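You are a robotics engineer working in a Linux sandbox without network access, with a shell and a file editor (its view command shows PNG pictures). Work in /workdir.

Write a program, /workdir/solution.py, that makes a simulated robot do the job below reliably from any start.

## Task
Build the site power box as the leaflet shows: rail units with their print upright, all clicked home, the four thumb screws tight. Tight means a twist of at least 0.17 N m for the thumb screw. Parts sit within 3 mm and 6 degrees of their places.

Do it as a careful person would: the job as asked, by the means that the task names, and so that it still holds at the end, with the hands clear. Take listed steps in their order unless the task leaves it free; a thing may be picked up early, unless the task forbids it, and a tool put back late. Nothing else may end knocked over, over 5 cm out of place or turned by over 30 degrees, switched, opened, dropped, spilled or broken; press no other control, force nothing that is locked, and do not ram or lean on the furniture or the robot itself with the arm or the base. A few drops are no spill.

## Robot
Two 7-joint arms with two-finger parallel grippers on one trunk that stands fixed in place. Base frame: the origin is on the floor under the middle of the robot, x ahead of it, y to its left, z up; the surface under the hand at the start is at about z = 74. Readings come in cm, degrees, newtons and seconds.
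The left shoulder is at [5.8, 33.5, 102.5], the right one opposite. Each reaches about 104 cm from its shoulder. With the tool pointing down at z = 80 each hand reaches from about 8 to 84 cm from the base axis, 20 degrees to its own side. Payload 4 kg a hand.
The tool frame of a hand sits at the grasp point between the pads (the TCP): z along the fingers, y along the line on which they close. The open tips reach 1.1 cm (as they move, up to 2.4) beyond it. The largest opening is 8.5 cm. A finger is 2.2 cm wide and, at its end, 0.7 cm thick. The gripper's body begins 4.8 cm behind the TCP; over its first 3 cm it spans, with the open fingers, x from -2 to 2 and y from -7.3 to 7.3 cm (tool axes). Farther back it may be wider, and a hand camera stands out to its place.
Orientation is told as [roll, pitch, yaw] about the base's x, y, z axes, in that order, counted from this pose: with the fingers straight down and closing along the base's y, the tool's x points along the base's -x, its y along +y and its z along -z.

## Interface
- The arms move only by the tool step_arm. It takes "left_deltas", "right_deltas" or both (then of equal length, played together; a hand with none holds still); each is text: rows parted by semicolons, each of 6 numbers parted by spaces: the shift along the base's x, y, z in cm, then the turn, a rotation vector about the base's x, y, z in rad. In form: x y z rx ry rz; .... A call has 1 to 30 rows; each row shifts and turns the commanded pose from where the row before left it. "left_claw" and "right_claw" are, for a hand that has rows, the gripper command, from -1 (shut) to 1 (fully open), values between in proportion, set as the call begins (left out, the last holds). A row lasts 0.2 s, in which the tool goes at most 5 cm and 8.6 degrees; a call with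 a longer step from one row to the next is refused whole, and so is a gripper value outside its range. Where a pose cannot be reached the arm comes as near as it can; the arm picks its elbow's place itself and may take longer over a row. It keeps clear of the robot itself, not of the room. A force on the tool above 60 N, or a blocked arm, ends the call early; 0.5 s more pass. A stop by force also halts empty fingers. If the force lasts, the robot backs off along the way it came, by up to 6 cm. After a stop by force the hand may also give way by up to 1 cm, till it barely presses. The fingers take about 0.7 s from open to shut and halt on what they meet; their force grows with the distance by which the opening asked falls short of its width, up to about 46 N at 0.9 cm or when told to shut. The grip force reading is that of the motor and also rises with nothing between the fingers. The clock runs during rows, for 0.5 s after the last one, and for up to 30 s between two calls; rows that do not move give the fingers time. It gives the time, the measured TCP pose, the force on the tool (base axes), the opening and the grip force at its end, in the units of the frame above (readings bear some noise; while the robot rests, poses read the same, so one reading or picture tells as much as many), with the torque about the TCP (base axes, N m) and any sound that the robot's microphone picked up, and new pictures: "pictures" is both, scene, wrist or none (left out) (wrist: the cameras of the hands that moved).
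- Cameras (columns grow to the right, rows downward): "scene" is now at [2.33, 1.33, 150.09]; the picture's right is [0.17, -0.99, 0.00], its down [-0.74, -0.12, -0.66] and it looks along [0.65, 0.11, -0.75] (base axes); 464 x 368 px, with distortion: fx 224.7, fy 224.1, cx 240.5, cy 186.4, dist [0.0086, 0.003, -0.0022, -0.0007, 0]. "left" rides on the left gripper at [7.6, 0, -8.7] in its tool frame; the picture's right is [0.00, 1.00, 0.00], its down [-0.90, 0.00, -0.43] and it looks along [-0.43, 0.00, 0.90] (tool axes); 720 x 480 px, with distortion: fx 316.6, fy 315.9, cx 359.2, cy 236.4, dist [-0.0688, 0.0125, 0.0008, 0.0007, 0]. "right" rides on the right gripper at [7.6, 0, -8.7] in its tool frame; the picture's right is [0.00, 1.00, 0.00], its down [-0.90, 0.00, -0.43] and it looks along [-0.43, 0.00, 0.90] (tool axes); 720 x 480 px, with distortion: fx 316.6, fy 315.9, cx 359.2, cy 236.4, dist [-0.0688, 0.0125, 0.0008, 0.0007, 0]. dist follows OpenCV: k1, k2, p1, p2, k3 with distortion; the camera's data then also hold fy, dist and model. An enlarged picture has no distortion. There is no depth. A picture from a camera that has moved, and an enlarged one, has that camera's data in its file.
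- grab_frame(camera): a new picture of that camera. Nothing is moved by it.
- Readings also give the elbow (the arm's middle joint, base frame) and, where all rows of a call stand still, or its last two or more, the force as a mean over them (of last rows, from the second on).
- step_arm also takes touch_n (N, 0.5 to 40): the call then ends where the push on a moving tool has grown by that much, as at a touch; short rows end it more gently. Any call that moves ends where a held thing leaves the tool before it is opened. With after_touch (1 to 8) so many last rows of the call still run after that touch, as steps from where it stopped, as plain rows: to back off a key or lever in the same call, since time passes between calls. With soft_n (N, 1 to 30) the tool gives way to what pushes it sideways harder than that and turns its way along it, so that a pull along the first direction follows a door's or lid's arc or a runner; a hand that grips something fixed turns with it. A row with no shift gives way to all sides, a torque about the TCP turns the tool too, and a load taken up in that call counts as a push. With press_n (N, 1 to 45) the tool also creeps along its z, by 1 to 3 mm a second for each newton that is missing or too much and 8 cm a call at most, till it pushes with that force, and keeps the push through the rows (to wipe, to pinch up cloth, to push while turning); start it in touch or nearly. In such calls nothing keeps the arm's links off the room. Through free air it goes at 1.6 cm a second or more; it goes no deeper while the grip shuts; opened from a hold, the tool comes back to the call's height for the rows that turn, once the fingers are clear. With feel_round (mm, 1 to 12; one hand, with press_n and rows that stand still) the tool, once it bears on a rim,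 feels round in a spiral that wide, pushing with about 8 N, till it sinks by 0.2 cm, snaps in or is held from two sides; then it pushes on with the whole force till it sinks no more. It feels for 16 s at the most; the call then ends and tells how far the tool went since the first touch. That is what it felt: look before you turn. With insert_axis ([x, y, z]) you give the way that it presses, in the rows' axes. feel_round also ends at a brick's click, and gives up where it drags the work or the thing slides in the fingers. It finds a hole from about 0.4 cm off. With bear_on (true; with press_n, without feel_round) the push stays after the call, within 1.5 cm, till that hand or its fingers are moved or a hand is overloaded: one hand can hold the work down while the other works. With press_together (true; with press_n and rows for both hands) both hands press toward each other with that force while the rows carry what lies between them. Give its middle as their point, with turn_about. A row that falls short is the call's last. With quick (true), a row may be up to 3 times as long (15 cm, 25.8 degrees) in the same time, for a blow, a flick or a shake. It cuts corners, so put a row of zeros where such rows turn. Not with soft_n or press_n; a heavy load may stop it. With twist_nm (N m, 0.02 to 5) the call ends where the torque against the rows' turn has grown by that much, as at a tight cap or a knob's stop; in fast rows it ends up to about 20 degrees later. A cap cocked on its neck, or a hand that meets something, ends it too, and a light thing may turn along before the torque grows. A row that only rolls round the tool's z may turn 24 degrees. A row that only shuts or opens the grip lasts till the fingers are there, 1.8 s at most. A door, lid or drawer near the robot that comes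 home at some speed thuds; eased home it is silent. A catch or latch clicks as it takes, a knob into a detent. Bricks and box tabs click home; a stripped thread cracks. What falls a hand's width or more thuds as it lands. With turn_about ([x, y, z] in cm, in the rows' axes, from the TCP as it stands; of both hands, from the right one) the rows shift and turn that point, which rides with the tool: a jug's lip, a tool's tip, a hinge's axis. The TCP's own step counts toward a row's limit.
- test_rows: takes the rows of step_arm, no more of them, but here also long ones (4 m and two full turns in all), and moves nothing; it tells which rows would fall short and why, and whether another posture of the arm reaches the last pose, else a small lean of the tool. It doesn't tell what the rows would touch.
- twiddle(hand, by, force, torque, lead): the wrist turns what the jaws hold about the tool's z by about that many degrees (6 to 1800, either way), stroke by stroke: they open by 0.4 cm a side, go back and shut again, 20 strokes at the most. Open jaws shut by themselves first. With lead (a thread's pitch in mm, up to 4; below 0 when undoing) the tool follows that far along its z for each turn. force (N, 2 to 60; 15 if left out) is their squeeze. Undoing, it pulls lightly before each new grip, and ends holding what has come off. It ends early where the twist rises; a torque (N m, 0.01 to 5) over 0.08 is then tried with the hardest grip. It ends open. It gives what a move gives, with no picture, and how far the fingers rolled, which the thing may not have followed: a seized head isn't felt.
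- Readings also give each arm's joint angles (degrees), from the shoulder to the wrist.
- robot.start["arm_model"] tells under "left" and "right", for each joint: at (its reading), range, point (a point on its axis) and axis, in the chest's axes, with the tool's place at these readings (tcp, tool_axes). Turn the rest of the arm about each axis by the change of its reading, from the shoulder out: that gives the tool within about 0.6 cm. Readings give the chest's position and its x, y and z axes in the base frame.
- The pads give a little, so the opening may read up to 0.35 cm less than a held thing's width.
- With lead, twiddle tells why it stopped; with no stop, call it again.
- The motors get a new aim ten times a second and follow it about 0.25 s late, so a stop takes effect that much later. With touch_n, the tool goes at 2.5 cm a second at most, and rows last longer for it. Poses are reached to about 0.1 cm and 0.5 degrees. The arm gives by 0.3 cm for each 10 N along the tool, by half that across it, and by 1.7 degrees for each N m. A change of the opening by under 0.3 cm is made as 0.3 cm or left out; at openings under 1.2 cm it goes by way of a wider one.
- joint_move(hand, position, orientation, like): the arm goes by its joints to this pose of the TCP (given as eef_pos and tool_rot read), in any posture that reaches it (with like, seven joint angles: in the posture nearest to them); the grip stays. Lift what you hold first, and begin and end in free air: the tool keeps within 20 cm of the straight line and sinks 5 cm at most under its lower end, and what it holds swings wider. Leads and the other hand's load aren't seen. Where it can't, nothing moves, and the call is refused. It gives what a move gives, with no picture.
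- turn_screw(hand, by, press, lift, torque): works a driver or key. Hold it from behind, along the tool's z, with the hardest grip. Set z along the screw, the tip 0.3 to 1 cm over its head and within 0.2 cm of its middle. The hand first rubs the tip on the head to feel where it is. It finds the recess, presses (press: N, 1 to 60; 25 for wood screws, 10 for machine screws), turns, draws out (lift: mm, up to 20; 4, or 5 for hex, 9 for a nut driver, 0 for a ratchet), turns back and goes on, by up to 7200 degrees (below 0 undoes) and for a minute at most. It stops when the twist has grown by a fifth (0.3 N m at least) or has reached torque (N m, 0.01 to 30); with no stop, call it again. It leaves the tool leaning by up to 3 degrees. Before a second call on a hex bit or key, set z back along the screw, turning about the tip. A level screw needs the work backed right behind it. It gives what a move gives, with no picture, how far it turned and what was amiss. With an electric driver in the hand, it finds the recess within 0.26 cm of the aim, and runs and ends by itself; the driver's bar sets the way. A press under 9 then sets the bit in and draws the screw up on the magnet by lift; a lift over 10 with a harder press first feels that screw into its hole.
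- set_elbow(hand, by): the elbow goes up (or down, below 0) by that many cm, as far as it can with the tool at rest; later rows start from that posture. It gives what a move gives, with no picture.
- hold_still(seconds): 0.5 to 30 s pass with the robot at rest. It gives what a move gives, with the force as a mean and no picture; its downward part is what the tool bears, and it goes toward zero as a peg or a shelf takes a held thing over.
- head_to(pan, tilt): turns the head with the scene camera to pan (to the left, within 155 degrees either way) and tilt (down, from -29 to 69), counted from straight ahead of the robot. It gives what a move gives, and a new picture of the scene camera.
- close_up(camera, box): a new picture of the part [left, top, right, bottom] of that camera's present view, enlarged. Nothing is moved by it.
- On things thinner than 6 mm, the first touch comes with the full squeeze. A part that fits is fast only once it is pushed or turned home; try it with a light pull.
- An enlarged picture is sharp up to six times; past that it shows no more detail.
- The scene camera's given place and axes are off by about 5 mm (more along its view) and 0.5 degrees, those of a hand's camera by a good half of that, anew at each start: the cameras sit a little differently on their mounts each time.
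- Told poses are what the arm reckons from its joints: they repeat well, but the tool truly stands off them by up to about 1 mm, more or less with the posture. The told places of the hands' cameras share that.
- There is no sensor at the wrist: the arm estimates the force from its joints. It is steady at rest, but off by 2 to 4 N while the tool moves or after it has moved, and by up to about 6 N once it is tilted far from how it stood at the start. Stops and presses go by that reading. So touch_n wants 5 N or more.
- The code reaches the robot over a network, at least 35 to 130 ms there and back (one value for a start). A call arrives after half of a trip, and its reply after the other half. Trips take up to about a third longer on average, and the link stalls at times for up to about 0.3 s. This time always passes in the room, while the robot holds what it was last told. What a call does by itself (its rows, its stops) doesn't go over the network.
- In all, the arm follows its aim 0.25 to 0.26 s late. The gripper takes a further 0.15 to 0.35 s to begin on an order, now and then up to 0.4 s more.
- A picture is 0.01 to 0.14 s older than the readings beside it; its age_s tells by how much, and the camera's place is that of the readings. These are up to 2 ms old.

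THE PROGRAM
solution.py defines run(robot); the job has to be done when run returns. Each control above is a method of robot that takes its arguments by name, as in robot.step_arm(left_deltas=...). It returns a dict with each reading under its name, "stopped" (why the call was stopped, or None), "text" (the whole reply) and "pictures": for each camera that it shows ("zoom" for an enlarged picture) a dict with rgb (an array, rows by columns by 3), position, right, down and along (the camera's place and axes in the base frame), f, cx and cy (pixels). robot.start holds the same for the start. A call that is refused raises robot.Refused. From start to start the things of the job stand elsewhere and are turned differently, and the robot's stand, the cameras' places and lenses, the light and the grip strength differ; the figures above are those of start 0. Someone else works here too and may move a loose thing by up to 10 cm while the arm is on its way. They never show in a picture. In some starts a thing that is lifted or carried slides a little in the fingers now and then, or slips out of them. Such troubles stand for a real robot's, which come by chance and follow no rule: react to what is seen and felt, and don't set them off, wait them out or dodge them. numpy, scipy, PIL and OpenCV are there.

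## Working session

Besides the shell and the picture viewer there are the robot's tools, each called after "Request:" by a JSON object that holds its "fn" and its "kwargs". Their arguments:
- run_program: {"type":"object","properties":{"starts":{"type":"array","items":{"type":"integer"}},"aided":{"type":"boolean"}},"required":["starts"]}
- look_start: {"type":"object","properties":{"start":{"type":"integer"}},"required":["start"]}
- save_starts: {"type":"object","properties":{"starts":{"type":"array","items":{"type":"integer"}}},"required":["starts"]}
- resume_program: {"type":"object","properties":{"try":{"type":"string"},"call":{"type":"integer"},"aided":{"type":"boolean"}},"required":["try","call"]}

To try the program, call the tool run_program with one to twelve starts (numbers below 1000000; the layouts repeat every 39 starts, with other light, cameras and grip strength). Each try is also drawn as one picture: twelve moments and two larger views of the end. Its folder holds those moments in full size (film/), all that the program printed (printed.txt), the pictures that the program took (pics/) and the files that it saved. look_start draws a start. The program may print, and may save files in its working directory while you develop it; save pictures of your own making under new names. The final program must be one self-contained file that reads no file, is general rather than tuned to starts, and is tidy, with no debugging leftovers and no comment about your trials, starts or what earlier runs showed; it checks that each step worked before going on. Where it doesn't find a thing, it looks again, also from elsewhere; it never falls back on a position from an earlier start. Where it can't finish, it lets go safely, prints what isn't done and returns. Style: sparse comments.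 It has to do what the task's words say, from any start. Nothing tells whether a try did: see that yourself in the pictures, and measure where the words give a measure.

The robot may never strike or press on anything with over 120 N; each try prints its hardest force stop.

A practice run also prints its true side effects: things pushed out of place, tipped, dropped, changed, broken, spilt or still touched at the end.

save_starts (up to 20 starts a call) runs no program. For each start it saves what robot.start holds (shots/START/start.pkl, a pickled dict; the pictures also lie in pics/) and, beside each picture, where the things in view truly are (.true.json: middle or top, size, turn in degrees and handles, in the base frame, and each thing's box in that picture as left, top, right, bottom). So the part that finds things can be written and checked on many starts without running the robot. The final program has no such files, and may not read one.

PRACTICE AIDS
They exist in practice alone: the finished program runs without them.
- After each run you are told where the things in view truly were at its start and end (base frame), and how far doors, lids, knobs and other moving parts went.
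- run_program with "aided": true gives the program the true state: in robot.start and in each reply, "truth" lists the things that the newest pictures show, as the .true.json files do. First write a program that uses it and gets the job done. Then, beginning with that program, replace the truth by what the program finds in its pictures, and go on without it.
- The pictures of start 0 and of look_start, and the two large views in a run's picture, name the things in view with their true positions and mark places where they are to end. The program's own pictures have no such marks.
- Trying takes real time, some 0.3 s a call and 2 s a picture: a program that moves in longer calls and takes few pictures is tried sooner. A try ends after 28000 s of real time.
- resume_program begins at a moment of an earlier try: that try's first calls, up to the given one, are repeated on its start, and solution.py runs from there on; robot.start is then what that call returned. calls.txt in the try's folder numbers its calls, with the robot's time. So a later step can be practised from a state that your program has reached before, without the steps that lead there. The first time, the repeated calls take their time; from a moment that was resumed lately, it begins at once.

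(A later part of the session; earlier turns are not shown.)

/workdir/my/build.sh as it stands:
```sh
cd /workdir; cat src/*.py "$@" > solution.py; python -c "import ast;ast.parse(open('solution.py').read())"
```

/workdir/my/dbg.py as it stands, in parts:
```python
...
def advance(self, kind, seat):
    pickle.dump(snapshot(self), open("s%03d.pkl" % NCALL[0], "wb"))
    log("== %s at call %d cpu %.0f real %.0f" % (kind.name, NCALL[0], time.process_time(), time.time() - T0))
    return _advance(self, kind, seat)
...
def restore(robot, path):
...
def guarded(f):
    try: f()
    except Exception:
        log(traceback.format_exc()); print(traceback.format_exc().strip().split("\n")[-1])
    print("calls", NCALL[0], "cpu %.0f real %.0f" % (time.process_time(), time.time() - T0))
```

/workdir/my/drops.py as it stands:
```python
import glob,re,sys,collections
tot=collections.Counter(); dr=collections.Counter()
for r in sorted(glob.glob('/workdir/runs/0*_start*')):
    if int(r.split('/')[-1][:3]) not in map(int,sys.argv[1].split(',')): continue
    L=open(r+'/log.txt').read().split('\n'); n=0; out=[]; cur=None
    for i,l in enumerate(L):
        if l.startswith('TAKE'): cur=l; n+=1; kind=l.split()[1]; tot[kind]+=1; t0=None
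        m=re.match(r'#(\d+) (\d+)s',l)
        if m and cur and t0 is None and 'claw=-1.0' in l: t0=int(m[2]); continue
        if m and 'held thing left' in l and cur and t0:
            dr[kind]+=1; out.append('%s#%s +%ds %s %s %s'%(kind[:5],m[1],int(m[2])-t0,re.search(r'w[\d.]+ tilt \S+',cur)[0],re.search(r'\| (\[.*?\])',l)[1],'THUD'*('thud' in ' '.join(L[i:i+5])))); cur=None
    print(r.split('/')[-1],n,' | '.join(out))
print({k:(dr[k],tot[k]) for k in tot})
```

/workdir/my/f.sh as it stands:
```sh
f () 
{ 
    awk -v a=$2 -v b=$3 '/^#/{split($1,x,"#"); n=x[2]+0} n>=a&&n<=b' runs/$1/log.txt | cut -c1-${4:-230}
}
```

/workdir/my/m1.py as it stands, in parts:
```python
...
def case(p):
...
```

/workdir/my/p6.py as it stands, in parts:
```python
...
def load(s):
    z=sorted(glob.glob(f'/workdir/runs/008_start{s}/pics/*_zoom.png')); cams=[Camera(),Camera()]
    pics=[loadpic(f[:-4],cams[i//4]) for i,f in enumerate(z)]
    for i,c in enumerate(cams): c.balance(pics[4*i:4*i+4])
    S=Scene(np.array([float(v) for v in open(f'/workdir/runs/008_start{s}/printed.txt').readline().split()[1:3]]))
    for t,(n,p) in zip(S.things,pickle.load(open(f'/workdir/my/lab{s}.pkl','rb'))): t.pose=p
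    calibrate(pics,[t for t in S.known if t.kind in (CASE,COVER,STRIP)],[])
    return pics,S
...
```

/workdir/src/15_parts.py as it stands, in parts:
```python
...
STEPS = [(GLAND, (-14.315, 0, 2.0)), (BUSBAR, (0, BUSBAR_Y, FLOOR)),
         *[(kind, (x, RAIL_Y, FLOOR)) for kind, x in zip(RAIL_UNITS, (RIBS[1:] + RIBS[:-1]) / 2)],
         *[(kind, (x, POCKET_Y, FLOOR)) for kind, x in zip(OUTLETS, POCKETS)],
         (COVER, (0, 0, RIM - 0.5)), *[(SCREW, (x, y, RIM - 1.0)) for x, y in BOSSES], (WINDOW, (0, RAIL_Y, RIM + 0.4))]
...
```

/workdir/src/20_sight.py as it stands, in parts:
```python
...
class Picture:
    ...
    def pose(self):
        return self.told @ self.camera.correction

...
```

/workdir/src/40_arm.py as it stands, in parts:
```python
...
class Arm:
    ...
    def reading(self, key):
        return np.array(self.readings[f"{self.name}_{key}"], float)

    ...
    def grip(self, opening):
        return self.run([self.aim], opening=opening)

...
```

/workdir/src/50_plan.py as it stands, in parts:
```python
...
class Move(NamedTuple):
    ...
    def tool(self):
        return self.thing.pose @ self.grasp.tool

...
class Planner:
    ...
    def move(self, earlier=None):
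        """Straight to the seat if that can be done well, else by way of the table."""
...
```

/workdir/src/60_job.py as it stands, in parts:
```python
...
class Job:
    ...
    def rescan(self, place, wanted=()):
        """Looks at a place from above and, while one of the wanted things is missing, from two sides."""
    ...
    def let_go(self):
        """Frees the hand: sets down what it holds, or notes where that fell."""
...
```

```bash
cd /workdir; tail -30 runs/026_start72/calls.txt | cut -c1-300; grep -h -i "refus" runs/0*/log.txt runs/0*/calls.txt runs/0*/printed.txt 2>/dev/null | cut -c1-330 | sort | uniq -c | sort -rn | head -20
```

```text
851 1780.8 s step_arm
852 1783.5 s step_arm
853 1783.5 s close_up
854 1785.4 s step_arm
855 1786.9 s step_arm
856 1788.0 s step_arm
857 1789.0 s step_arm
858 1793.5 s step_arm
859 1793.6 s close_up
860 1798.6 s step_arm
861 1798.7 s close_up
862 1804.4 s step_arm
863 1804.5 s close_up
864 1810.1 s step_arm
865 1812.2 s step_arm
866 1813.5 s step_arm
867 1814.5 s step_arm
868 1817.2 s step_arm
869 1818.6 s step_arm
870 1821.2 s step_arm
871 1821.2 s close_up
872 1823.3 s step_arm
873 1824.7 s step_arm
874 1825.9 s step_arm
875 1826.9 s step_arm
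876 1827.9 s step_arm
877 1832.2 s step_arm
878 1836.1 s step_arm
879 1836.1 s close_up
880 1840.3 s step_arm
      8 FAILED joint_move was refused: it found no way there; nothing moved
      1 yel_top refused it found no way there; nothing moved
      1 red_top refused it found no way there; nothing moved
      1 neu_top refused it found no way there; nothing moved
      1 case_top refused it found no way there; nothing moved
      1 Stopped, as joint_move was refused: it found no way there; nothing moved.
      1 NOTE refused part 1 joint_move was refused: it found no way there; nothing moved
      1 NOTE refused part 0.75 joint_move was refused: it found no way there; nothing moved
      1 NOTE refused part 0.5 joint_move was refused: it found no way there; nothing moved
      1 NOTE refused joint_move was refused: it found no way there; nothing moved
```

```bash
cd /workdir; for r in runs/023_* runs/024_* runs/025_* runs/026_*; do echo "$r ok=$(grep -c ' joint ' $r/log.txt) tried=$(grep -c '^  joints' $r/log.txt)"; done; grep -h -A1 '^  joints' runs/026_*/log.txt | grep -v '^--' | cut -c1-200 | head -90
```

```text
runs/023_start56 ok=1 tried=1
runs/023_start57 ok=2 tried=2
runs/023_start58 ok=7 tried=11
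runs/023_start60 ok=0 tried=0
runs/023_start61 ok=6 tried=7
runs/023_start62 ok=6 tried=6
runs/023_start63 ok=6 tried=6
runs/023_start64 ok=0 tried=0
runs/024_start104 ok=0 tried=0
runs/024_start106 ok=1 tried=1
runs/024_start108 ok=1 tried=1
runs/024_start109 ok=0 tried=0
runs/024_start110 ok=1 tried=1
runs/024_start82 ok=0 tried=0
runs/024_start95 ok=1 tried=1
runs/024_start98 ok=0 tried=0
runs/025_start105 ok=0 tried=0
runs/025_start111 ok=0 tried=0
runs/025_start112 ok=0 tried=0
runs/025_start113 ok=0 tried=0
runs/025_start114 ok=0 tried=0
runs/025_start115 ok=0 tried=0
runs/025_start116 ok=0 tried=0
runs/025_start117 ok=0 tried=0
runs/025_start121 ok=0 tried=0
runs/025_start127 ok=0 tried=0
runs/025_start134 ok=0 tried=0
runs/025_start97 ok=0 tried=0
runs/026_start160 ok=2 tried=2
runs/026_start173 ok=0 tried=0
runs/026_start59 ok=16 tried=16
runs/026_start66 ok=1 tried=1
runs/026_start72 ok=2 tried=17
runs/026_start77 ok=10 tried=10
runs/026_start78 ok=17 tried=17
runs/026_start84 ok=3 tried=3
  joints [ 25.7  -1.2  -3.8 120.8  19.1  40.  -42. ] like [-36.6, 1.6, -0.0, 117.9, -22.1, 42.1, 50.6] [ 42.  50. 101.] [  0.  25. 180.]
#18 36s joint position=[42.0, 50.0, 101.0] orientation=[0.0, 25.0, 180.0] like=[-36.6, 1.6, -0.0, 117.9, -22.1, 42.1, 50.6] | [ 41.98  50.   101.02] t25 F[2. 0. 0.] g8.51  
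  joints [122.4  16.  111.4 122.4 -14.   39.5  -4.7] like [50.7, 11.5, -0.0, 106.3, 25.8, 48.7, -65.6] [ 42.   5. 101.] [  0.  25. 180.]
#765 1662s joint position=[42.0, 5.0, 101.0] orientation=[0.0, 25.0, 180.0] like=[50.7, 11.5, -0.0, 106.3, 25.8, 48.7, -65.6] | [ 41.98   4.92 100.94] t25 F[ 2.  1. -1.] g8.51  
  joints [ 26.   22.9 -17.5  85.7   7.1  72.2 -58.6] like [-43.4, 27.7, -0.0, 109.9, -49.1, 85.3, 144.0] [ 42. -35. 101.] [  -0.   60. -104.]
#106 240s joint position=[42.0, -35.0, 101.0] orientation=[-0.0, 60.0, -103.82] like=[-43.4, 27.7, -0.0, 109.9, -49.1, 85.3, 144.0] | [ 41.97 -35.   100.99] t60 F[ 1. -1.  1.] g5.52  
  joints [-22.7  23.3  47.4 110.  -55.9  86.4 -42.6] like [-25.3, 14.4, -0.0, 96.6, 0.0, 69.0, 70.7] [ 42. -50. 101.] [   0.    0. -135.]
#137 310s joint position=[42.0, -50.0, 101.0] orientation=[0.0, 0.0, -134.56] like=[-25.3, 14.4, -0.0, 96.6, 0.0, 69.0, 70.7] | [ 42.   -49.96 100.99] t0 F[-1. -1. -0.] g8.52  
  joints [  41.6   63.3   25.1   15.1 -175.3 -117.4 -113.7] like [-25.3, 14.4, -0.0, 96.6, 0.0, 69.0, 25.3] [ 42. -50. 101.] [  0.   0. 180.]
#152 351s joint position=[42.0, -50.0, 101.0] orientation=[0.0, 0.0, 180.0] like=[-25.3, 14.4, -0.0, 96.6, 0.0, 69.0, 25.3] | [ 41.96 -50.05 100.98] t0 F[ 0.  1. -0.] g5.60  
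  joints [ 61.8 -16.5  85.1 119.3   8.9  39.9  20.8] like [-36.6, 1.6, -0.0, 117.9, -22.1, 42.1, 50.7] [ 42.  50. 101.] [  0.  25. 180.]
#887 1842s joint position=[42.0, 50.0, 101.0] orientation=[0.0, 25.0, 180.0] like=[-36.6, 1.6, -0.0, 117.9, -22.1, 42.1, 50.7] | [ 42.    50.01 100.97] t25 F[-1. -3.  1.] g8.52  
  joints [-54.1  18.2 -37.9  95.8  11.6  70.   13.7] like [50.7, 11.5, 0.0, 106.3, 25.8, 48.8, -65.6] [ 42.  -5. 101.] [  0.  25. 180.]
#902 1868s joint position=[42.0, -5.0, 101.0] orientation=[0.0, 25.0, 180.0] like=[50.7, 11.5, 0.0, 106.3, 25.8, 48.8, -65.6] | [ 41.97  -5.   101.  ] t25 F[-2. -0.  0.] g8.48  
  joints [ 55.9  -5.5  89.9 119.5 -13.2  40.5  43.6] like [-36.6, 1.6, -0.0, 117.9, -22.0, 42.1, 50.6] [ 42. -50. 101.] [  0.  25. 180.]
#910 1881s joint position=[42.0, -50.0, 101.0] orientation=[0.0, 25.0, 180.0] like=[-36.6, 1.6, -0.0, 117.9, -22.0, 42.1, 50.6] | [ 42.05 -50.04 101.06] t25 F[-3. -1.  1.] g8.48  
  joints [117.6 -17.   73.8 122.8  44.5  50.5 -67.6] like [50.7, 11.5, -0.0, 106.3, 25.8, 48.7, -65.6] [ 42.   5. 101.] [  0.  25. 180.]
#943 1942s joint position=[42.0, 5.0, 101.0] orientation=[0.0, 25.0, 180.0] like=[50.7, 11.5, -0.0, 106.3, 25.8, 48.7, -65.6] | [ 42.03   4.94 101.  ] t25 F[ 0. -2.  1.] g8.52  
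  joints [ 37.4  11.5  48.9 104.3  -9.1  68.1  14.7] like [-36.6, 1.6, -0.0, 117.9, -22.0, 42.1, 50.6] [ 42. -50. 101.] [  0.  25. 180.]
#958 1970s joint position=[42.0, -50.0, 101.0] orientation=[0.0, 25.0, 180.0] like=[-36.6, 1.6, -0.0, 117.9, -22.0, 42.1, 50.6] | [ 42.04 -50.04 101.01] t25 F[-2.  0.  0.] g8.48  
  joints [131.9   9.8 115.5 122.3  -2.5  38.  -16.4] like [-36.6, 1.6, -0.0, 117.9, -22.1, 42.1, 50.7] [ 42.  50. 101.] [  0.  25. 180.]
#981 2024s joint position=[42.0, 50.0, 101.0] orientation=[0.0, 25.0, 180.0] like=[-36.6, 1.6, -0.0, 117.9, -22.1, 42.1, 50.7] | [ 42.    50.01 100.96] t25 F[ 0. -5. -0.] g8.52  
  joints [ 3.990e+01  1.000e-01  7.840e+01  1.196e+02 -2.240e+01  4.240e+01
  5.250e+01] like [-36.6, 1.6, -0.0, 117.9, -22.0, 42.1, 50.6] [ 42. -50. 101.] [  0.  25. 180.]
  joints [ 53.6  -1.1  91.6 119.5 -20.6  42.2  51.2] like [-36.6, 1.6, -0.0, 117.9, -22.0, 42.1, 50.6] [ 42. -50. 101.] [  0.  25. 180.]
#1008 2068s joint position=[42.0, -50.0, 101.0] orientation=[0.0, 25.0, 180.0] like=[-36.6, 1.6, -0.0, 117.9, -22.0, 42.1, 50.6] | [ 42.05 -50.06 100.98] t25 F[-2. -1.  0.] g8.48  
  joints [ 52.9  -1.3  90.8 119.7 -20.7  41.9  51.2] like [29.6, -1.4, 0.0, 120.9, 19.0, 40.0, -42.0] [ 42. -20. 101.] [  0.  25. 180.]
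#1010 2075s joint position=[42.0, -20.0, 101.0] orientation=[0.0, 25.0, 180.0] like=[29.6, -1.4, 0.0, 120.9, 19.0, 40.0, -42.0] | [ 42.07 -20.03 100.97] t25 F[-1. -1. -0.] g8.48  
  joints [117.3 -16.   74.5 122.3  42.8  50.3 -65.9] like [50.7, 11.5, -0.0, 106.3, 25.8, 48.7, -65.6] [ 42.   5. 101.] [  0.  25. 180.]
#1041 2134s joint position=[42.0, 5.0, 101.0] orientation=[0.0, 25.0, 180.0] like=[50.7, 11.5, -0.0, 106.3, 25.8, 48.7, -65.6] | [ 42.05   4.96 101.01] t25 F[ 0. -2.  1.] g8.52  
  joints [ 57.9  -7.4  90.1 119.4  -9.6  40.2  40.1] like [-36.6, 1.6, -0.0, 117.9, -22.0, 42.1, 50.6] [ 42. -50. 101.] [  0.  25. 180.]
#1056 2163s joint position=[42.0, -50.0, 101.0] orientation=[0.0, 25.0, 180.0] like=[-36.6, 1.6, -0.0, 117.9, -22.0, 42.1, 50.6] | [ 41.98 -50.06 100.99] t25 F[-1. -0.  1.] g8.48  
  joints [137.3   7.7 118.4 122.3   2.8  37.9 -21.9] like [-36.6, 1.6, -0.0, 117.9, -22.1, 42.1, 50.7] [ 42.  50. 101.] [  0.  25. 180.]
#1079 2218s joint position=[42.0, 50.0, 101.0] orientation=[0.0, 25.0, 180.0] like=[-36.6, 1.6, -0.0, 117.9, -22.1, 42.1, 50.7] | [ 42.05  50.01 100.96] t25 F[ 2. -3.  1.] g8.52  
  joints [ 39.5  12.   51.8 104.3  -9.8  68.4  15.4] like [-36.6, 1.6, -0.0, 117.9, -22.0, 42.1, 50.6] [ 42. -50. 101.] [  0.  25. 180.]
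#1104 2255s joint position=[42.0, -50.0, 101.0] orientation=[0.0, 25.0, 180.0] like=[-36.6, 1.6, -0.0, 117.9, -22.0, 42.1, 50.6] | [ 41.99 -50.01 101.01] t25 F[-2. -1.  1.] g8.48  
  joints [  37.6   22.5   -0.7   84.9    0.7   73.5 -140.4] like [-42.9, 28.4, -0.0, 108.6, -48.2, 86.3, 144.1] [ 42. -35. 101.] [  -0.   60. -102.]
#70 176s joint position=[42.0, -35.0, 101.0] orientation=[-0.0, 60.0, -102.15] like=[-42.9, 28.4, -0.0, 108.6, -48.2, 86.3, 144.1] | [ 42.02 -34.97 100.93] t60 F[ 4. -1.  1.] g5.61  
  joints [ 22.2  24.  -24.1  85.1  11.1  73.4  42. ] like [-3.2, 9.6, -0.0, 102.9, -0.0, 67.5, -113.2] [ 42. -35. 101.] [ 0. -0. 64.]
#360 742s joint position=[42.0, -35.0, 101.0] orientation=[0.0, -0.0, 63.59] like=[-3.2, 9.6, -0.0, 102.9, -0.0, 67.5, -113.2] | [ 41.97 -34.99 101.  ] t0 F[-2.  1.  1.] g5.62  
  joints [-42.7  43.2 -61.3  91.6  -6.5  77.2 -73.7] like [10.9, 29.7, 0.0, 91.2, -42.6, 80.5, 124.7] [ 42.  -5. 101.] [ -0.  45. -60.]
#520 1089s joint position=[42.0, -5.0, 101.0] orientation=[-0.0, 45.0, -60.0] like=[10.9, 29.7, 0.0, 91.2, -42.6, 80.5, 124.7] | [ 41.99  -4.98 100.99] t45 F[-1. -1.  2.] g2.15  
  joints [   1.5    8.1  -30.6  114.5  -15.7   32.3 -143.1] like [1.9, 23.1, 0.0, 118.7, -71.8, 65.7, 137.3] [ 42.  -5. 101.] [ -0.  60. -90.]
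  joints [   1.5    8.1  -30.6  114.5  -15.7   32.3 -143.1] like [-21.0, 25.6, -0.0, 114.1, -55.3, 79.5, 142.1] [ 42. -20. 101.] [ -0.  60. -90.]
  joints [   1.5    8.1  -30.6  114.5  -15.7   32.3 -143.1] like [1.6, 30.9, -0.0, 103.8, -68.7, 68.3, 130.1] [ 50.  -5. 101.] [ -0.  60. -90.]
FAILED the right arm finds no way
  joints [  -1.1    8.9  -32.   114.   -18.2   33.6 -135.9] like [1.9, 23.1, -0.0, 118.8, -71.9, 65.6, 137.3] [ 42.  -5. 101.] [ -0.  60. -90.]
  joints [  -1.1    8.9  -32.   114.   -18.2   33.6 -135.9] like [-21.0, 25.5, -0.0, 114.2, -55.4, 79.5, 142.1] [ 42. -20. 101.] [ -0.  60. -90.]
  joints [  -1.1    8.9  -32.   114.   -18.2   33.6 -135.9] like [1.6, 30.9, -0.0, 103.9, -68.8, 68.2, 130.1] [ 50.  -5. 101.] [ -0.  60. -90.]
FAILED the right arm finds no way
  joints [   8.4    7.7  -21.2  114.3  -21.6   34.2 -134. ] like [1.9, 23.1, -0.0, 118.8, -71.9, 65.6, 137.3] [ 42.  -5. 101.] [ -0.  60. -90.]
  joints [   8.4    7.7  -21.2  114.3  -21.6   34.2 -134. ] like [-21.0, 25.5, -0.0, 114.2, -55.4, 79.5, 142.1] [ 42. -20. 101.] [ -0.  60. -90.]
  joints [   8.4    7.7  -21.2  114.3  -21.6   34.2 -134. ] like [1.6, 30.9, -0.0, 103.9, -68.8, 68.2, 130.2] [ 50.  -5. 101.] [ -0.  60. -90.]
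FAILED the right arm finds no way
  joints [  10.3    7.8  -18.8  114.1  -22.6   34.5 -132.5] like [1.9, 23.1, -0.0, 118.8, -71.9, 65.6, 137.3] [ 42.  -5. 101.] [ -0.  60. -90.]
  joints [  10.3    7.8  -18.8  114.1  -22.6   34.5 -132.5] like [-21.0, 25.5, 0.0, 114.2, -55.4, 79.5, 142.1] [ 42. -20. 101.] [ -0.  60. -90.]
  joints [  10.3    7.8  -18.8  114.1  -22.6   34.5 -132.5] like [1.6, 30.9, -0.0, 103.9, -68.8, 68.2, 130.1] [ 50.  -5. 101.] [ -0.  60. -90.]
FAILED the right arm finds no way
  joints [  18.8    7.2   -8.8  114.5  -26.2   35.4 -128.9] like [1.9, 23.1, 0.0, 118.7, -71.8, 65.6, 137.3] [ 42.  -5. 101.] [  0.  60. -90.]
  joints [  18.8    7.2   -8.8  114.5  -26.2   35.4 -128.9] like [-21.0, 25.6, 0.0, 114.2, -55.4, 79.5, 142.1] [ 42. -20. 101.] [  0.  60. -90.]
  joints [  18.8    7.2   -8.8  114.5  -26.2   35.4 -128.9] like [1.6, 30.9, 0.0, 103.9, -68.8, 68.2, 130.1] [ 50.  -5. 101.] [  0.  60. -90.]
FAILED the right arm finds no way
  joints [ 58.9 -11.9  86.8 119.7  -0.7  38.9  30.5] like [-36.5, 1.6, 0.0, 117.9, -22.0, 42.1, 50.6] [ 42. -50. 101.] [  0.  25. 180.]
#9 22s joint position=[42.0, -50.0, 101.0] orientation=[0.0, 25.0, 180.0] like=[-36.5, 1.6, 0.0, 117.9, -22.0, 42.1, 50.6] | [ 41.99 -49.97 100.97] t25 F[-1.  3.  0.] g8.52  
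  joints [-14.7  20.3 -45.3 103.7 -15.5  48.4  72.2] like [-16.1, 16.4, -46.4, 99.2, 12.6, 69.8, 137.2] [ 42. -20. 101.] [ 0. -0. -9.]
#173 377s joint position=[42.0, -20.0, 101.0] orientation=[0.0, -0.0, -9.23] like=[-16.1, 16.4, -46.4, 99.2, 12.6, 69.8, 137.2] | [ 41.96 -20.02 101.01] t0 F[0. 5. 0.] g5.60  
  joints [-15.6  55.   -2.4  54.  117.3 -66.2 -80.6] like [-28.6, 7.3, -0.0, 114.2, -34.3, 62.4, 105.8] [ 42. -35. 101.] [   0.   30. -120.]
#189 429s joint position=[42.0, -35.0, 101.0] orientation=[0.0, 30.0, -120.15] like=[-28.6, 7.3, -0.0, 114.2, -34.3, 62.4, 105.8] | [ 42.04 -34.97 100.99] t30 F[-1.  4. -2.] g8.52  
  joints [ 60.8  23.2  34.3  87.2 -13.6  73.5   5.7] like [-39.9, 12.4, -0.0, 118.8, -48.7, 68.0, 126.9] [ 42.  35. 101.] [  0.  45. 120.]
#759 1750s joint position=[42.0, 35.0, 101.0] orientation=[0.0, 45.0, 120.0] like=[-39.9, 12.4, -0.0, 118.8, -48.7, 68.0, 126.9] | [ 42.03  35.05 101.02] t45 F[ 1. -2.  0.] g0.00  
  joints [ 97.4  41.6  58.5  88.7  11.2  71.2 -99.4] like [-58.4, 10.9, -0.0, 120.8, -55.4, 58.9, -60.3] [ 42.  50. 101.] [  0. -45. -26.]
#843 1942s joint position=[42.0, 50.0, 101.0] orientation=[0.0, -45.0, -26.49] like=[-58.4, 10.9, -0.0, 120.8, -55.4, 58.9, -60.3] | [ 41.98  49.95 101.02] t45 F[ 0. -2.  1.] g8.52  
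  joints [ 66.  -26.8  78.9 119.9  28.7  43.2   0.2] like [29.5, -1.3, 0.0, 120.9, 18.9, 40.0, -41.9] [ 42.  20. 101.] [  0.  25. 180.]
#861 1981s joint position=[42.0, 20.0, 101.0] orientation=[0.0, 25.0, 180.0] like=[29.5, -1.3, 0.0, 120.9, 18.9, 40.0, -41.9] | [ 41.99  19.94 100.96] t25 F[1. 0. 1.] g8.52  
  joints [-73.4  35.  -78.5  94.9  34.6  79.7  -9.9] like [29.5, -1.3, 0.0, 120.9, 18.9, 40.0, -41.9] [ 42. -20. 101.] [  0.  25. 180.]
#874 2006s joint position=[42.0, -20.0, 101.0] orientation=[0.0, 25.0, 180.0] like=[29.5, -1.3, 0.0, 120.9, 18.9, 40.0, -41.9] | [ 42.   -19.97 100.99] t25 F[-0.  4.  1.] g8.48  
  joints [  33.6   17.7  -22.7  112.9 -109.9  -44.8   75.6] like [-25.3, 14.4, 0.0, 96.6, -0.0, 69.0, 25.3] [ 42. -50. 101.] [  0.   0. 180.]
#896 2044s joint position=[42.0, -50.0, 101.0] orientation=[0.0, 0.0, 180.0] like=[-25.3, 14.4, 0.0, 96.6, -0.0, 69.0, 25.3] | [ 42.01 -50.03 100.96] t0 F[-0.  2. -0.] g8.48  
  joints [ 65.1 -23.8  81.2 119.5  22.9  41.9   6.2] like [-36.5, 1.6, 0.0, 117.9, -22.0, 42.1, 50.6] [ 42. -50. 101.] [  0.  25. 180.]
#956 2163s joint position=[42.0, -50.0, 101.0] orientation=[0.0, 25.0, 180.0] like=[-36.5, 1.6, 0.0, 117.9, -22.0, 42.1, 50.6] | [ 41.99 -50.01 100.97] t25 F[-2.  3.  1.] g8.48  
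  joints [ 6.650e+01 -2.700e+01  7.920e+01  1.196e+02  2.880e+01  4.350e+01
  1.000e-01] like [50.7, 11.5, -0.0, 106.3, 25.8, 48.7, -65.5] [ 42.  -5. 101.] [  0.  25. 180.]
  joints [ 63.  -19.9  82.7 119.4  16.1  40.5  13.2] like [-36.6, 1.6, 0.0, 117.9, -22.1, 42.1, 50.7] [ 42.  50. 101.] [  0.  25. 180.]
#121 268s joint position=[42.0, 50.0, 101.0] orientation=[0.0, 25.0, 180.0] like=[-36.6, 1.6, 0.0, 117.9, -22.1, 42.1, 50.7] | [ 42.02  49.97 101.02] t25 F[-1.  1.  1.] g8.49  
  joints [120.4  18.1 111.5 122.4 -18.3  40.3  -0.2] like [-36.6, 1.6, 0.0, 117.9, -22.1, 42.1, 50.7] [ 42.  50. 101.] [  0.  25. 180.]
#161 339s joint position=[42.0, 50.0, 101.0] orientation=[0.0, 25.0, 180.0] like=[-36.6, 1.6, 0.0, 117.9, -22.1, 42.1, 50.7] | [ 42.04  50.03 100.96] t25 F[-1. -0. -1.] g8.49  
  joints [ 8.490e+01 -1.000e-01  1.250e+02  1.194e+02 -2.310e+01  4.310e+01
  5.470e+01] like [-36.6, 1.6, 0.0, 117.9, -22.1, 42.1, 50.7] [ 42.  50. 101.] [  0.  25. 180.]
  joints [ 57.   -1.6  94.7 119.6 -20.2  42.   50.9] like [-36.6, 1.6, 0.0, 117.9, -22.1, 42.1, 50.7] [ 42.  50. 101.] [  0.  25. 180.]
#211 424s joint position=[42.0, 50.0, 101.0] orientation=[0.0, 25.0, 180.0] like=[-36.6, 1.6, 0.0, 117.9, -22.1, 42.1, 50.7] | [ 42.07  49.96 101.03] t25 F[-1.  0.  0.] g8.49  
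```

```bash
cd /workdir; . my/f.sh; python my/drops.py 18,23,26 | cut -c1-420
```

```text
018_start40 27 earth#152 +7s w4.5 tilt 45/45 [ 69.46 -16.56  83.77]  | circu#228 +1s w4.5 tilt 45/45 [ 80.07 -32.36  78.33] 
018_start44 38 
018_start47 49 circu#531 +5s w4.5 tilt 30/60 [ 57.52 -11.66  82.7 ]  | circu#594 +3s w4.5 tilt 0/0 [57.01  3.57 89.19] 
018_start48 39 
018_start50 40 surge#154 +3s w4.5 tilt 0/0 [ 70.38 -25.29  86.6 ]  | circu#203 +6s w4.5 tilt 45/45 [ 64.38 -25.92  85.37]  | circu#212 +5s w4.5 tilt 45/45 [ 61.42 -29.23  82.97]  | circu#271 +10s w4.5 tilt 45/45 [ 60.63 -28.95  81.57]  | cover#503 +4s w1.3 tilt 0/0 [60.32  4.68 90.2 ] 
018_start52 4 
018_start53 3 
018_start55 39 
023_start56 30 neutr#336 +5s w4.5 tilt 0/0 [ 63.13 -30.88  78.41] 
023_start57 33 
023_start58 31 
023_start60 0 
023_start61 37 
023_start62 31 
023_start63 37 
023_start64 8 
026_start160 37 
026_start173 37 neutr#245 +2s w4.5 tilt 45/45 [ 64.03 -30.92  81.42] 
026_start59 41 thumb#649 +2s w2.2 tilt 30/60 [45.26  9.22 78.67]  | thumb#850 +1s w2.2 tilt 0/0 [46.86 12.   79.02]  | thumb#872 +4s w2.2 tilt 30/60 [56.98 17.35 87.94] 
026_start66 31 
026_start72 48 cable#33 +4s w3.4 tilt 0/0 [60.04 24.28 84.55]  | surge#146 +2s w4.4 tilt 15/15 [ 79.38 -19.9   82.45]  | circu#298 +2s w4.5 tilt 0/0 [55.25 -9.59 82.34]  | earth#368 +3s w8.0 tilt 30/60 [ 46.78 -16.28  83.88] 
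026_start77 37 thumb#781 +2s w2.2 tilt 45/45 [ 55.08 -10.46  84.38] 
026_start78 7 main#81 +7s w4.5 tilt 60/30 [54.46 26.09 83.11]  | main#104 +4s w4.5 tilt 0/0 [61.98 25.79 88.18] THUD
026_start84 41 surge#137 +6s w4.5 tilt 45/45 [ 63.78 -31.85  82.55]  | earth#299 +2s w4.5 tilt 45/45 [ 59.17 -38.14  81.88]  | thumb#697 +5s w4.0 tilt 23/23 [81.04  8.49 76.64] 
{'cable': (1, 26), 'busbar': (0, 24), 'main': (2, 59), 'earth': (3, 98), 'surge': (3, 59), 'supply': (0, 51), 'circuit': (7, 130), 'neutral': (2, 44), 'yellow': (0, 37), 'blue': (0, 77), 'cover': (1, 18), 'thumb': (5, 96), 'window': (0, 6)}
```

```bash
cd /workdir; . my/f.sh; f 026_start78 76 110 200; echo; f 026_start77 776 786 200; echo; f 026_start59 866 878 200;  f 026_start59 845 853 200; f 026_start59 644 652 200
```

```text
#77 173s step_ Rdeltas=2 Rclaw=0.31 | [ 67.68 -43.22  81.59] t60 F[-1. -2. -2.] g5.64  
#78 176s step_ Rdeltas=3 touch_n=12 | [ 67.63 -43.26  76.37] t60 F[-1. -2.  1.] g5.64  
#79 178s step_ Rdeltas=1 Rclaw=-1.0 | [ 67.63 -43.3   76.36] t60 F[-0. -2.  0.] g4.47  
#80 179s step_ Rdeltas=2 | [ 67.6  -43.26  77.91] t60 F[-1. -2. -4.] g4.47  
#81 185s step_ Rdeltas=25 | [54.46 26.09 83.11] t30 F[-2.  0. -1.] g1.05 STOP  25 : the held thing left the tool; the commanded pose is now the measured one 
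FAILED the right arm was interrupted: stopped in row 25 (right hand): the held thing left the tool; the commanded pose is now the measured one
NOTE lost@81 main  0.90
#82 186s step_ Rdeltas=2 | [54.37 26.04 90.11] t30 F[-1. -1. -0.] g0.00  
== main switch at call 82 cpu 78 real 412
#83 190s step_ Rdeltas=18 Rclaw=1.0 | [ 46.74  15.97 103.72] t25 F[-1. -2. -0.] g8.52  
NOTE search@84 main :0.85[55 33 76]
#85 196s step_ Rdeltas=17 Rclaw=1.0 | [ 36.09 -47.96 104.83] t0 F[-0. -1.  0.] g8.52  
#86 199s step_ Ldeltas=14 Lclaw=1.0 | [54.54 37.93 84.69] t30 F[-2.  0. -2.] g8.52  
  look v087 odd [] case 0.95 d0.10o e[-0.   0.1  0. ]; screw  0.97 d0.58o ; thumb  0.89 d0.08o ; main s 0.82 d0.16o e[-0.1  0.2  0. ]
TAKE main switch left cost 7.9 w4.5 tilt 30/60 [55.26 29.91 75.8 ] t90 h-148  -> [54.4 26.7 74. ] t0 h90
#88 202s step_ Ldeltas=2 Lclaw=0.31 | [54.6  36.62 81.96] t30 F[-2.  1. -2.] g5.64  
#89 204s step_ Ldeltas=3 touch_n=12 | [54.55 36.65 77.41] t30 F[-1. -0. -1.] g5.64  
#90 206s step_ Ldeltas=1 Lclaw=-1.0 | [54.58 36.62 77.48] t30 F[-1.  0. -2.] g4.53  
#91 208s step_ Ldeltas=2 | [54.59 36.64 78.97] t30 F[-1. -0. -5.] g4.53  
#92 214s step_ Ldeltas=27 | [54.43 28.44 82.78] t60 F[-2. -0. -6.] g4.53  
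  look v093 odd [] case 0.93 d0.09o e[ 0. -0.  0.]; screw  0.99 d0.39o ; thumb  0.85 d0.07o 
  hold 0.97 [-0.1   0.06 -0.  ] [ 0.3 -0.6 -0.3] e[-0.   0.1  0.1]
#94 215s step_ Ldeltas=1 | [54.44 28.34 82.75] t60 F[-2.  0. -6.] g4.53  
#95 217s step_ Ldeltas=2 touch_n=10 | [54.42 28.29 80.87] t60 F[-3. -0. -2.] g4.53  
#96 219s step_ Ldeltas=1 Lclaw=0.31 | [54.42 28.29 80.87] t60 F[-2. -0. -4.] g5.64  
#97 220s step_ Ldeltas=2 | [54.43 28.35 83.26] t60 F[-2.  0. -6.] g5.64  
== main switch at call 97 cpu 81 real 449
#98 223s step_ Ldeltas=10 Lclaw=1.0 | [54.33 26.61 88.86] t0 F[-1. -1. -2.] g8.52  
  look v099 odd [] thumb  0.90 d0.11o ; thumb  0.89 d0.19o ; main s 0.93 d0.07o e[-0. -0.  0.]
TAKE main switch left cost 1.8 w4.5 tilt 0/0 [54.36 26.58 74.  ] t0 h90  -> seat
#100 225s step_ Ldeltas=2 Lclaw=0.31 | [54.35 26.43 84.79] t0 F[-2.  1. -1.] g5.64  
#101 228s step_ Ldeltas=2 touch_n=12 | [54.37 26.59 80.76] t0 F[-0. -0. -0.] g5.64  
#102 229s step_ Ldeltas=1 Lclaw=-1.0 | [54.36 26.54 80.75] t0 F[-1. -0. -1.] g4.47  
#103 230s step_ Ldeltas=2 | [54.39 26.55 82.28] t0 F[-1.  0. -3.] g4.47  
#104 233s step_ Ldeltas=26 | [61.98 25.79 88.18] t0 F[-2.  1. -0.] g2.28 STOP  11 : the held thing left the tool; the commanded pose is now the measured one 
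FAILED the left arm was interrupted: stopped in row 11 (left hand): the held thing left the tool; the commanded pose is now the measured one
NOTE lost@104 main  0.93
#105 234s step_ Ldeltas=2 | [61.93 25.77 95.2 ] t0 F[-0. -0. -1.] g0.00  heard: thud, thud, thud
== main switch at call 105 cpu 83 real 466
#106 236s step_ Ldeltas=4 Lclaw=1.0 | [ 57.54  26.76 106.7 ] t0 F[-1. -0. -2.] g8.49  
#108 239s step_ Ldeltas=8 Lclaw=1.0 | [50.26 42.83 91.61] t45 F[-2.  0. -2.] g8.49  
#110 244s step_ Ldeltas=17 Lclaw=1.0 | [46.27 12.67 91.6 ] t45 F[-1. -1. -0.] g8.49  
NOTE hunt@111 main  0.04/0.09 - 5s

#777 1798s step_ Rdeltas=2 Rclaw=-0.35 | [ 51.73 -13.47  82.09] t45 F[-5.  4. -1.] g2.76  
#778 1800s step_ Rdeltas=3 touch_n=12 | [ 51.71 -13.52  76.81] t45 F[-2.  4. -1.] g2.76  
#779 1802s step_ Rdeltas=1 Rclaw=-1.0 | [ 51.69 -13.57  76.85] t45 F[-1.  5. -1.] g2.16  
#780 1803s step_ Rdeltas=2 | [ 51.69 -13.55  78.36] t45 F[-3.  4. -1.] g2.16  
#781 1804s step_ Rdeltas=23 | [ 55.08 -10.46  84.38] t44 F[-0.  4. -1.] g0.00 STOP  5 : the held thing left the tool; the commanded pose is now the measured one 
FAILED the right arm was interrupted: stopped in row 5 (right hand): the held thing left the tool; the commanded pose is now the measured one
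NOTE lost@781 thumb 0.62
#782 1806s step_ Rdeltas=2 | [ 55.08 -10.48  91.45] t44 F[-0.  3. -1.] g0.00  
== thumb screw at call 782 cpu 325 real 2627
#783 1808s step_ Rdeltas=7 Rclaw=1.0 | [ 50.86 -10.92 106.83] t0 F[-2.  1.  0.] g8.48  heard: thud, thud
#785 1811s step_ Rdeltas=8 Rclaw=1.0 | [39.49  2.55 91.68] t45 F[ 0.  4. -1.] g8.48  

#866 1792s step_ Ldeltas=6 Lclaw=1.0 | [45.72 14.22 84.55] t30 F[-0. -2. -2.] g8.52  
  look v867 odd [] screw  0.91 d0.21o ; thumb  0.96 d0.17o 
TAKE thumb screw left cost 3.4 w2.2 tilt 30/60 [46.26  8.78 75.1 ] t90 h94  -> seat
#868 1795s step_ Ldeltas=2 Lclaw=-0.23 | [45.94 12.73 80.69] t30 F[ 2. -2. -1.] g3.36  
#869 1797s step_ Ldeltas=2 touch_n=12 | [46.   12.72 76.98] t30 F[ 0. -1. -1.] g3.36  
#870 1798s step_ Ldeltas=1 Lclaw=-1.0 | [45.99 12.7  76.97] t30 F[ 0. -1. -1.] g2.20  
#871 1799s step_ Ldeltas=2 | [45.99 12.74 78.47] t30 F[ 0. -1. -1.] g2.20  
#872 1802s step_ Ldeltas=23 | [56.98 17.35 87.94] t42 F[-0. -1. -1.] g0.00 STOP  10 : the held thing left the tool; the commanded pose is now the measured one 
FAILED the left arm was interrupted: stopped in row 10 (left hand): the held thing left the tool; the commanded pose is now the measured one
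NOTE lost@872 thumb 0.96
#873 1803s step_ Ldeltas=2 | [57.   17.41 95.01] t41 F[-2. -2. -3.] g0.00  
== thumb screw at call 873 cpu 258 real 2679
#874 1805s step_ Ldeltas=7 Lclaw=1.0 | [ 52.42  11.09 106.73] t0 F[ 2. -2. -0.] g8.52  heard: thud
#876 1810s step_ Ldeltas=17 Lclaw=1.0 | [49.69 29.08 91.66] t45 F[ 0. -3. -0.] g8.52  
#878 1818s step_ Ldeltas=19 Lclaw=1.0 | [41.21 -2.49 91.72] t45 F[ 4. -4.  1.] g8.52  
NOTE hunt@879 thumb 0.00/0.00 - 5s
#845 1761s step_ Ldeltas=7 Lclaw=1.0 | [46.84 12.24 85.43] t0 F[ 1. -3.  0.] g8.52  
  look v846 odd [] case 0.92 d0.05o e[-0.  0.  0.]; screw  0.69 d0.16o ; thumb  0.90 d0.23o 
TAKE thumb screw left cost 7.2 w2.2 tilt 0/0 [47.02  8.98 75.1 ] t90 h93  -> [45.93  8.9  75.1 ] t90 h91
#847 1764s step_ Ldeltas=2 Lclaw=-0.35 | [46.84 12.05 80.61] t0 F[ 0. -2. -2.] g2.80  
#848 1766s step_ Ldeltas=2 touch_n=12 | [46.83 12.02 77.47] t0 F[ 1. -3.  0.] g2.80  
#849 1767s step_ Ldeltas=1 Lclaw=-1.0 | [46.8  11.99 77.63] t0 F[-1. -3.  4.] g2.00  
#850 1768s step_ Ldeltas=2 | [46.86 12.   79.02] t0 F[ 0. -3.  1.] g0.00 STOP  2 : the held thing left the tool; the commanded pose is now the measured one 
FAILED the left arm was interrupted: stopped in row 2 (left hand): the held thing left the tool; the commanded pose is now the measured one
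NOTE lost@850 thumb 0.90
#851 1769s step_ Ldeltas=2 | [46.85 12.01 86.07] t0 F[ 2. -3.  0.] g0.00  
== thumb screw at call 851 cpu 251 real 2641
#852 1771s step_ Ldeltas=6 Lclaw=1.0 | [ 46.87  10.5  106.77] t0 F[ 0. -3. -1.] g8.52  
NOTE search@853 thumb:0.68[47 11 75]
#644 1377s step_ Rdeltas=12 Rclaw=1.0 | [44.02 10.17 84.47] t30 F[-2. -2. -1.] g8.52  
  look v645 odd [] case 0.85 d0.10o e[0.  0.2 0. ]; screw  0.72 d1.10o ; thumb  0.80 d0.11o ; thumb  0.88 d0.56o 
TAKE thumb screw right cost 4.5 w2.2 tilt 30/60 [47.78  6.08 75.1 ] t90 h130  -> seat
#646 1380s step_ Rdeltas=2 Rclaw=-0.23 | [45.23  9.15 80.77] t30 F[-2. -1. -1.] g3.28  
#647 1383s step_ Rdeltas=2 touch_n=12 | [45.28  9.13 77.02] t30 F[-2. -1.  0.] g3.28  
#648 1384s step_ Rdeltas=1 Rclaw=-1.0 | [45.27  9.13 77.04] t30 F[-2. -1. -0.] g2.16  
#649 1386s step_ Rdeltas=2 | [45.26  9.22 78.67] t30 F[-2. -2. -1.] g0.00 STOP  2 : the held thing left the tool; the commanded pose is now the measured one 
FAILED the right arm was interrupted: stopped in row 2 (right hand): the held thing left the tool; the commanded pose is now the measured one
NOTE lost@649 thumb 0.80
#650 1387s step_ Rdeltas=2 | [45.28  9.19 84.92] t30 F[-2. -2. -1.] g0.00 STOP  2 : the held thing left the tool; the commanded pose is now the measured one 
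== thumb screw at call 650 cpu 220 real 1889
#651 1389s step_ Rdeltas=10 Rclaw=1.0 | [ 46.64  -5.74 103.66] t25 F[-2. -0.  1.] g8.52  
NOTE search@652 thumb:0.86[46  7 75]
```

```bash
cd /workdir; cat > my/e6.py <<'E'
SHORT = 0.15
CASES = [("026_start78", 97), ("026_start78", 74), ("026_start72", 26), ("026_start77", 774), ("026_start59", 865)]
def pick(robot):
    import glob
    for r in glob.glob("/workdir/runs/026_*"):
        for l in open(r + "/calls.txt"):
            w = l.split()
            p = "%s/s%03d.pkl" % (r, int(w[0])) if w and w[0].isdigit() else ""
            if p and abs(float(w[1]) - robot.start["time_s"]) < 0.3 and os.path.exists(p):
                d = pickle.load(open(p, "rb"))
                if np.abs(np.array(d["joints"][0]) - robot.start["left_joint angles"]).max() < 1 and np.abs(np.array(d["joints"][1]) - robot.start["right_joint angles"]).max() < 1: return p
_grip = Arm.grip
def run(robot):
    def f():
        p = pick(robot); print(p)
        job = restore(robot, p)
        kind, place = STEPS[len(job.scene.case.seated)]
        _t = Job.take
        def take(self, move):
            Arm.grip = lambda a, o: _grip(a, o or move.grasp.width - SHORT)
            try: _t(self, move)
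            finally: Arm.grip = _grip
            print("gap", move.arm.gap, "force", move.arm.reading("grasp_force"))
        Job.take = take
        try: job.advance(kind, pose(place))
        except Failed as e:
            a = job.active; print(e, a.tool[:3, 3], a.gap, a.reading("grasp_force"))
            r = robot.hold_still(seconds=2); print(r["text"][-200:], r[a.name + "_grasp_force"], r[a.name + "_finger_gap"])
            a.grip(0); job.let_go(); 
            for t in job.scene.lost: job.rescan(t.last, [t]); print(t.kind.name, None if t.pose is None else t.centre)
    guarded(f)
E
bash my/build.sh my/dbg.py my/e6.py; for r in 78 72 77 59 84; do ls runs/026_start$r/s*.pkl | sed 's/.*\/s//;s/.pkl//' | tr '\n' ' '; echo; done
```

```text
026 039 052 060 074 082 097 105 157 203 255 301 
026 034 054 067 081 093 107 124 138 147 161 173 187 200 213 226 241 253 266 279 291 299 318 332 345 358 369 384 397 410 422 435 448 461 473 487 499 512 542 545 564 624 638 698 711 724 784 797 811 829 843 861 
026 039 053 065 078 092 1036 105 117 130 142 157 171 187 202 214 226 239 251 264 276 289 302 315 327 340 352 366 379 392 404 417 430 443 503 515 528 641 654 714 721 744 757 774 782 902 946 992 
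026 039 052 065 077 091 1027 104 1075 118 132 150 166 179 193 206 220 234 246 260 272 284 297 310 324 337 349 362 376 389 403 416 429 442 456 517 531 643 650 665 725 737 827 842 851 865 873 929 977 
024 037 050 063 075 089 105 118 130 138 152 164 177 189 203 216 229 242 254 267 279 292 300 314 327 339 351 364 377 389 402 415 429 499 512 572 584 598 658 666 674 683 698 793 809 822 898 
```

Request:
{"fn": "resume_program", "kwargs": {"try": "026_start78", "call": 97}}

```text
start 78: the program ran to its end; ended at 252 s after 16 calls; force stops 0; side effects: power main on the floor; picture: runs/027_start78/film.png
truly, at the start (base frame, cm): power box case middle [70.0, 15.0, 76.7], turned -90.0 degrees; copper busbar middle [52.7, 13.6, 75.4], turned 83.0 degrees; cable gland middle [52.0, 28.7, 75.7], turned 169.0 degrees; power box cover middle [86.4, 46.7, 76.2], turned -172.0 degrees; main switch middle [74.4, -8.2, 75.8], turned -46.0 degrees; earth leakage trip middle [83.4, 14.8, 75.8], turned 1.0 degrees; surge arrester middle [58.8, -15.2, 74.9], turned -180.0 degrees; supply lamp middle [86.9, -31.3, 74.9], turned -43.0 degrees; circuit breaker middle [66.1, -14.2, 74.9], turned 6.0 degrees; circuit breaker middle [48.6, -26.8, 74.9], turned -5.0 degrees; circuit breaker middle [88.4, -20.3, 74.9], turned -143.0 degrees; neutral block middle [62.3, -23.8, 77.0], turned -72.0 degrees; earth block middle [73.4, -28.8, 74.9], turned 176.0 degrees; yellow site outlet middle [59.1, -4.9, 77.9], turned -75.0 degrees; blue site outlet middle [50.2, -11.9, 76.6], turned 9.0 degrees; blue site outlet middle [56.5, -35.8, 76.6], turned 2.0 degrees
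truly, at the end (base frame, cm): power box case middle [70.0, 15.0, 76.7], turned -90.0 degrees; copper busbar middle [69.3, 15.0, 76.0], turned -90.0 degrees; cable gland middle [70.0, 29.3, 77.7], turned 90.0 degrees; power box cover middle [86.4, 46.7, 76.2], turned -172.0 degrees; main switch middle [11.7, 30.1, 3.4], turned 35.0 degrees; earth leakage trip middle [83.4, 14.8, 75.8], turned 1.0 degrees; surge arrester middle [58.8, -15.2, 74.9], turned -180.0 degrees; supply lamp middle [86.9, -31.3, 74.9], turned -43.0 degrees; circuit breaker middle [66.1, -14.2, 74.9], turned 6.0 degrees; circuit breaker middle [48.6, -26.8, 74.9], turned -5.0 degrees; circuit breaker middle [88.4, -20.3, 74.9], turned -143.0 degrees; neutral block middle [62.3, -23.8, 77.0], turned -72.0 degrees; earth block middle [73.4, -28.8, 74.9], turned 176.0 degrees; yellow site outlet middle [59.1, -4.9, 77.9], turned -75.0 degrees; blue site outlet middle [50.2, -11.9, 76.6], turned 9.0 degrees; blue site outlet middle [56.5, -35.8, 76.6], turned 2.0 degrees
/workdir/runs/026_start78/s097.pkl
gap 4.47 force 19.9
the left arm was interrupted: stopped in row 11 (left hand): the held thing left the tool; the commanded pose is now the measured one [61.7  25.82 88.14] 4.41 0.0
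02.2, -2.3, 74.2, 30.0]
right_elbow: [9.6, -33.39, 144.41]
chest position: [-0.0, -0.01, 102.49]
chest axes: [[1.0, 0.0, 0.0], [0.0, 1.0, 0.0], [0.0, 0.0, 1.0]]
head pan, tilt: [9.7, 43.1]
heard: thud 0.1 4.41
main switch None
calls 112 cpu 9 real 250
```

```bash
cd /workdir; ls runs/027_start78 runs/027_start78/film; cut -c1-220 runs/027_start78/log.txt; tail -18 runs/027_start78/calls.txt
```

```text
runs/027_start78:
calls.txt
film
film.png
h112.pkl
log.txt
p099.pkl
p108.pkl
p110.pkl
p112.pkl
pics
printed.txt
s097.pkl
solution.py
v099.jpg
v108.jpg
v110.jpg
v112.jpg

runs/027_start78/film:
00_0s.png
01_13s.png
02_30s.png
03_40s.png
04_89s.png
05_101s.png
06_121s.png
07_139s.png
08_171s.png
09_196s.png
10_232s.png
11_252s.png
== main switch at call 97 cpu 1 real 209
#98 227s step_ Ldeltas=10 Lclaw=1.0 | [54.39 26.56 88.84] t0 F[-1. -1. -2.] g8.52  
  look v099 odd [] thumb  0.88 d0.11o ; thumb  0.87 d0.18o ; main s 0.93 d0.06o 
TAKE main switch left cost 1.8 w4.5 tilt 0/0 [54.35 26.59 74.  ] t0 h90  -> seat
#100 229s step_ Ldeltas=2 Lclaw=0.31 | [54.28 26.5  84.79] t0 F[-1.  0. -0.] g5.64  
#101 232s step_ Ldeltas=2 touch_n=12 | [54.32 26.54 80.7 ] t0 F[-2.  0.  1.] g5.64  
#102 233s step_ Ldeltas=1 Lclaw=0.02 | [54.35 26.54 80.85] t0 F[-3.  0.  4.] g4.47  
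#103 234s step_ Ldeltas=2 | [54.36 26.53 82.26] t0 F[-1. -0. -3.] g4.47  
#104 237s step_ Ldeltas=26 | [61.7  25.82 88.14] t0 F[-1.  1. -1.] g4.41 STOP  11 : the held thing left the tool; the commanded pose is now the measured one 
#105 241s step_ Ldeltas=1 Lclaw=-1.0 | [61.68 25.82 88.16] t0 F[-1.  1. -1.] g0.00  
NOTE lost@105 main  0.93
#106 242s step_ Ldeltas=2 | [61.65 25.85 95.2 ] t0 F[-1. -0. -1.] g0.00  
#107 244s step_ Ldeltas=4 Lclaw=1.0 | [ 61.16  26.09 106.64] t0 F[-1. -0. -1.] g8.52  
#109 247s step_ Ldeltas=8 Lclaw=1.0 | [50.06 39.77 91.7 ] t45 F[-1. -1. -2.] g8.52  
#111 252s step_ Ldeltas=15 Lclaw=1.0 | [50.05 12.   91.52] t45 F[-0.  0.  0.] g8.52  
NOTE hunt@112 main  0.03/0.12 - 2s
96 218.9 s step_arm
97 219.9 s step_arm
98 227.0 s step_arm
99 227.1 s close_up
100 229.3 s step_arm
101 231.6 s step_arm
102 233.2 s step_arm
103 234.2 s step_arm
104 236.9 s step_arm
105 239.6 s hold_still
106 241.0 s step_arm
107 242.0 s step_arm
108 243.7 s step_arm
109 243.8 s close_up
110 246.8 s step_arm
111 246.9 s close_up
112 251.8 s step_arm
113 251.9 s close_up
```

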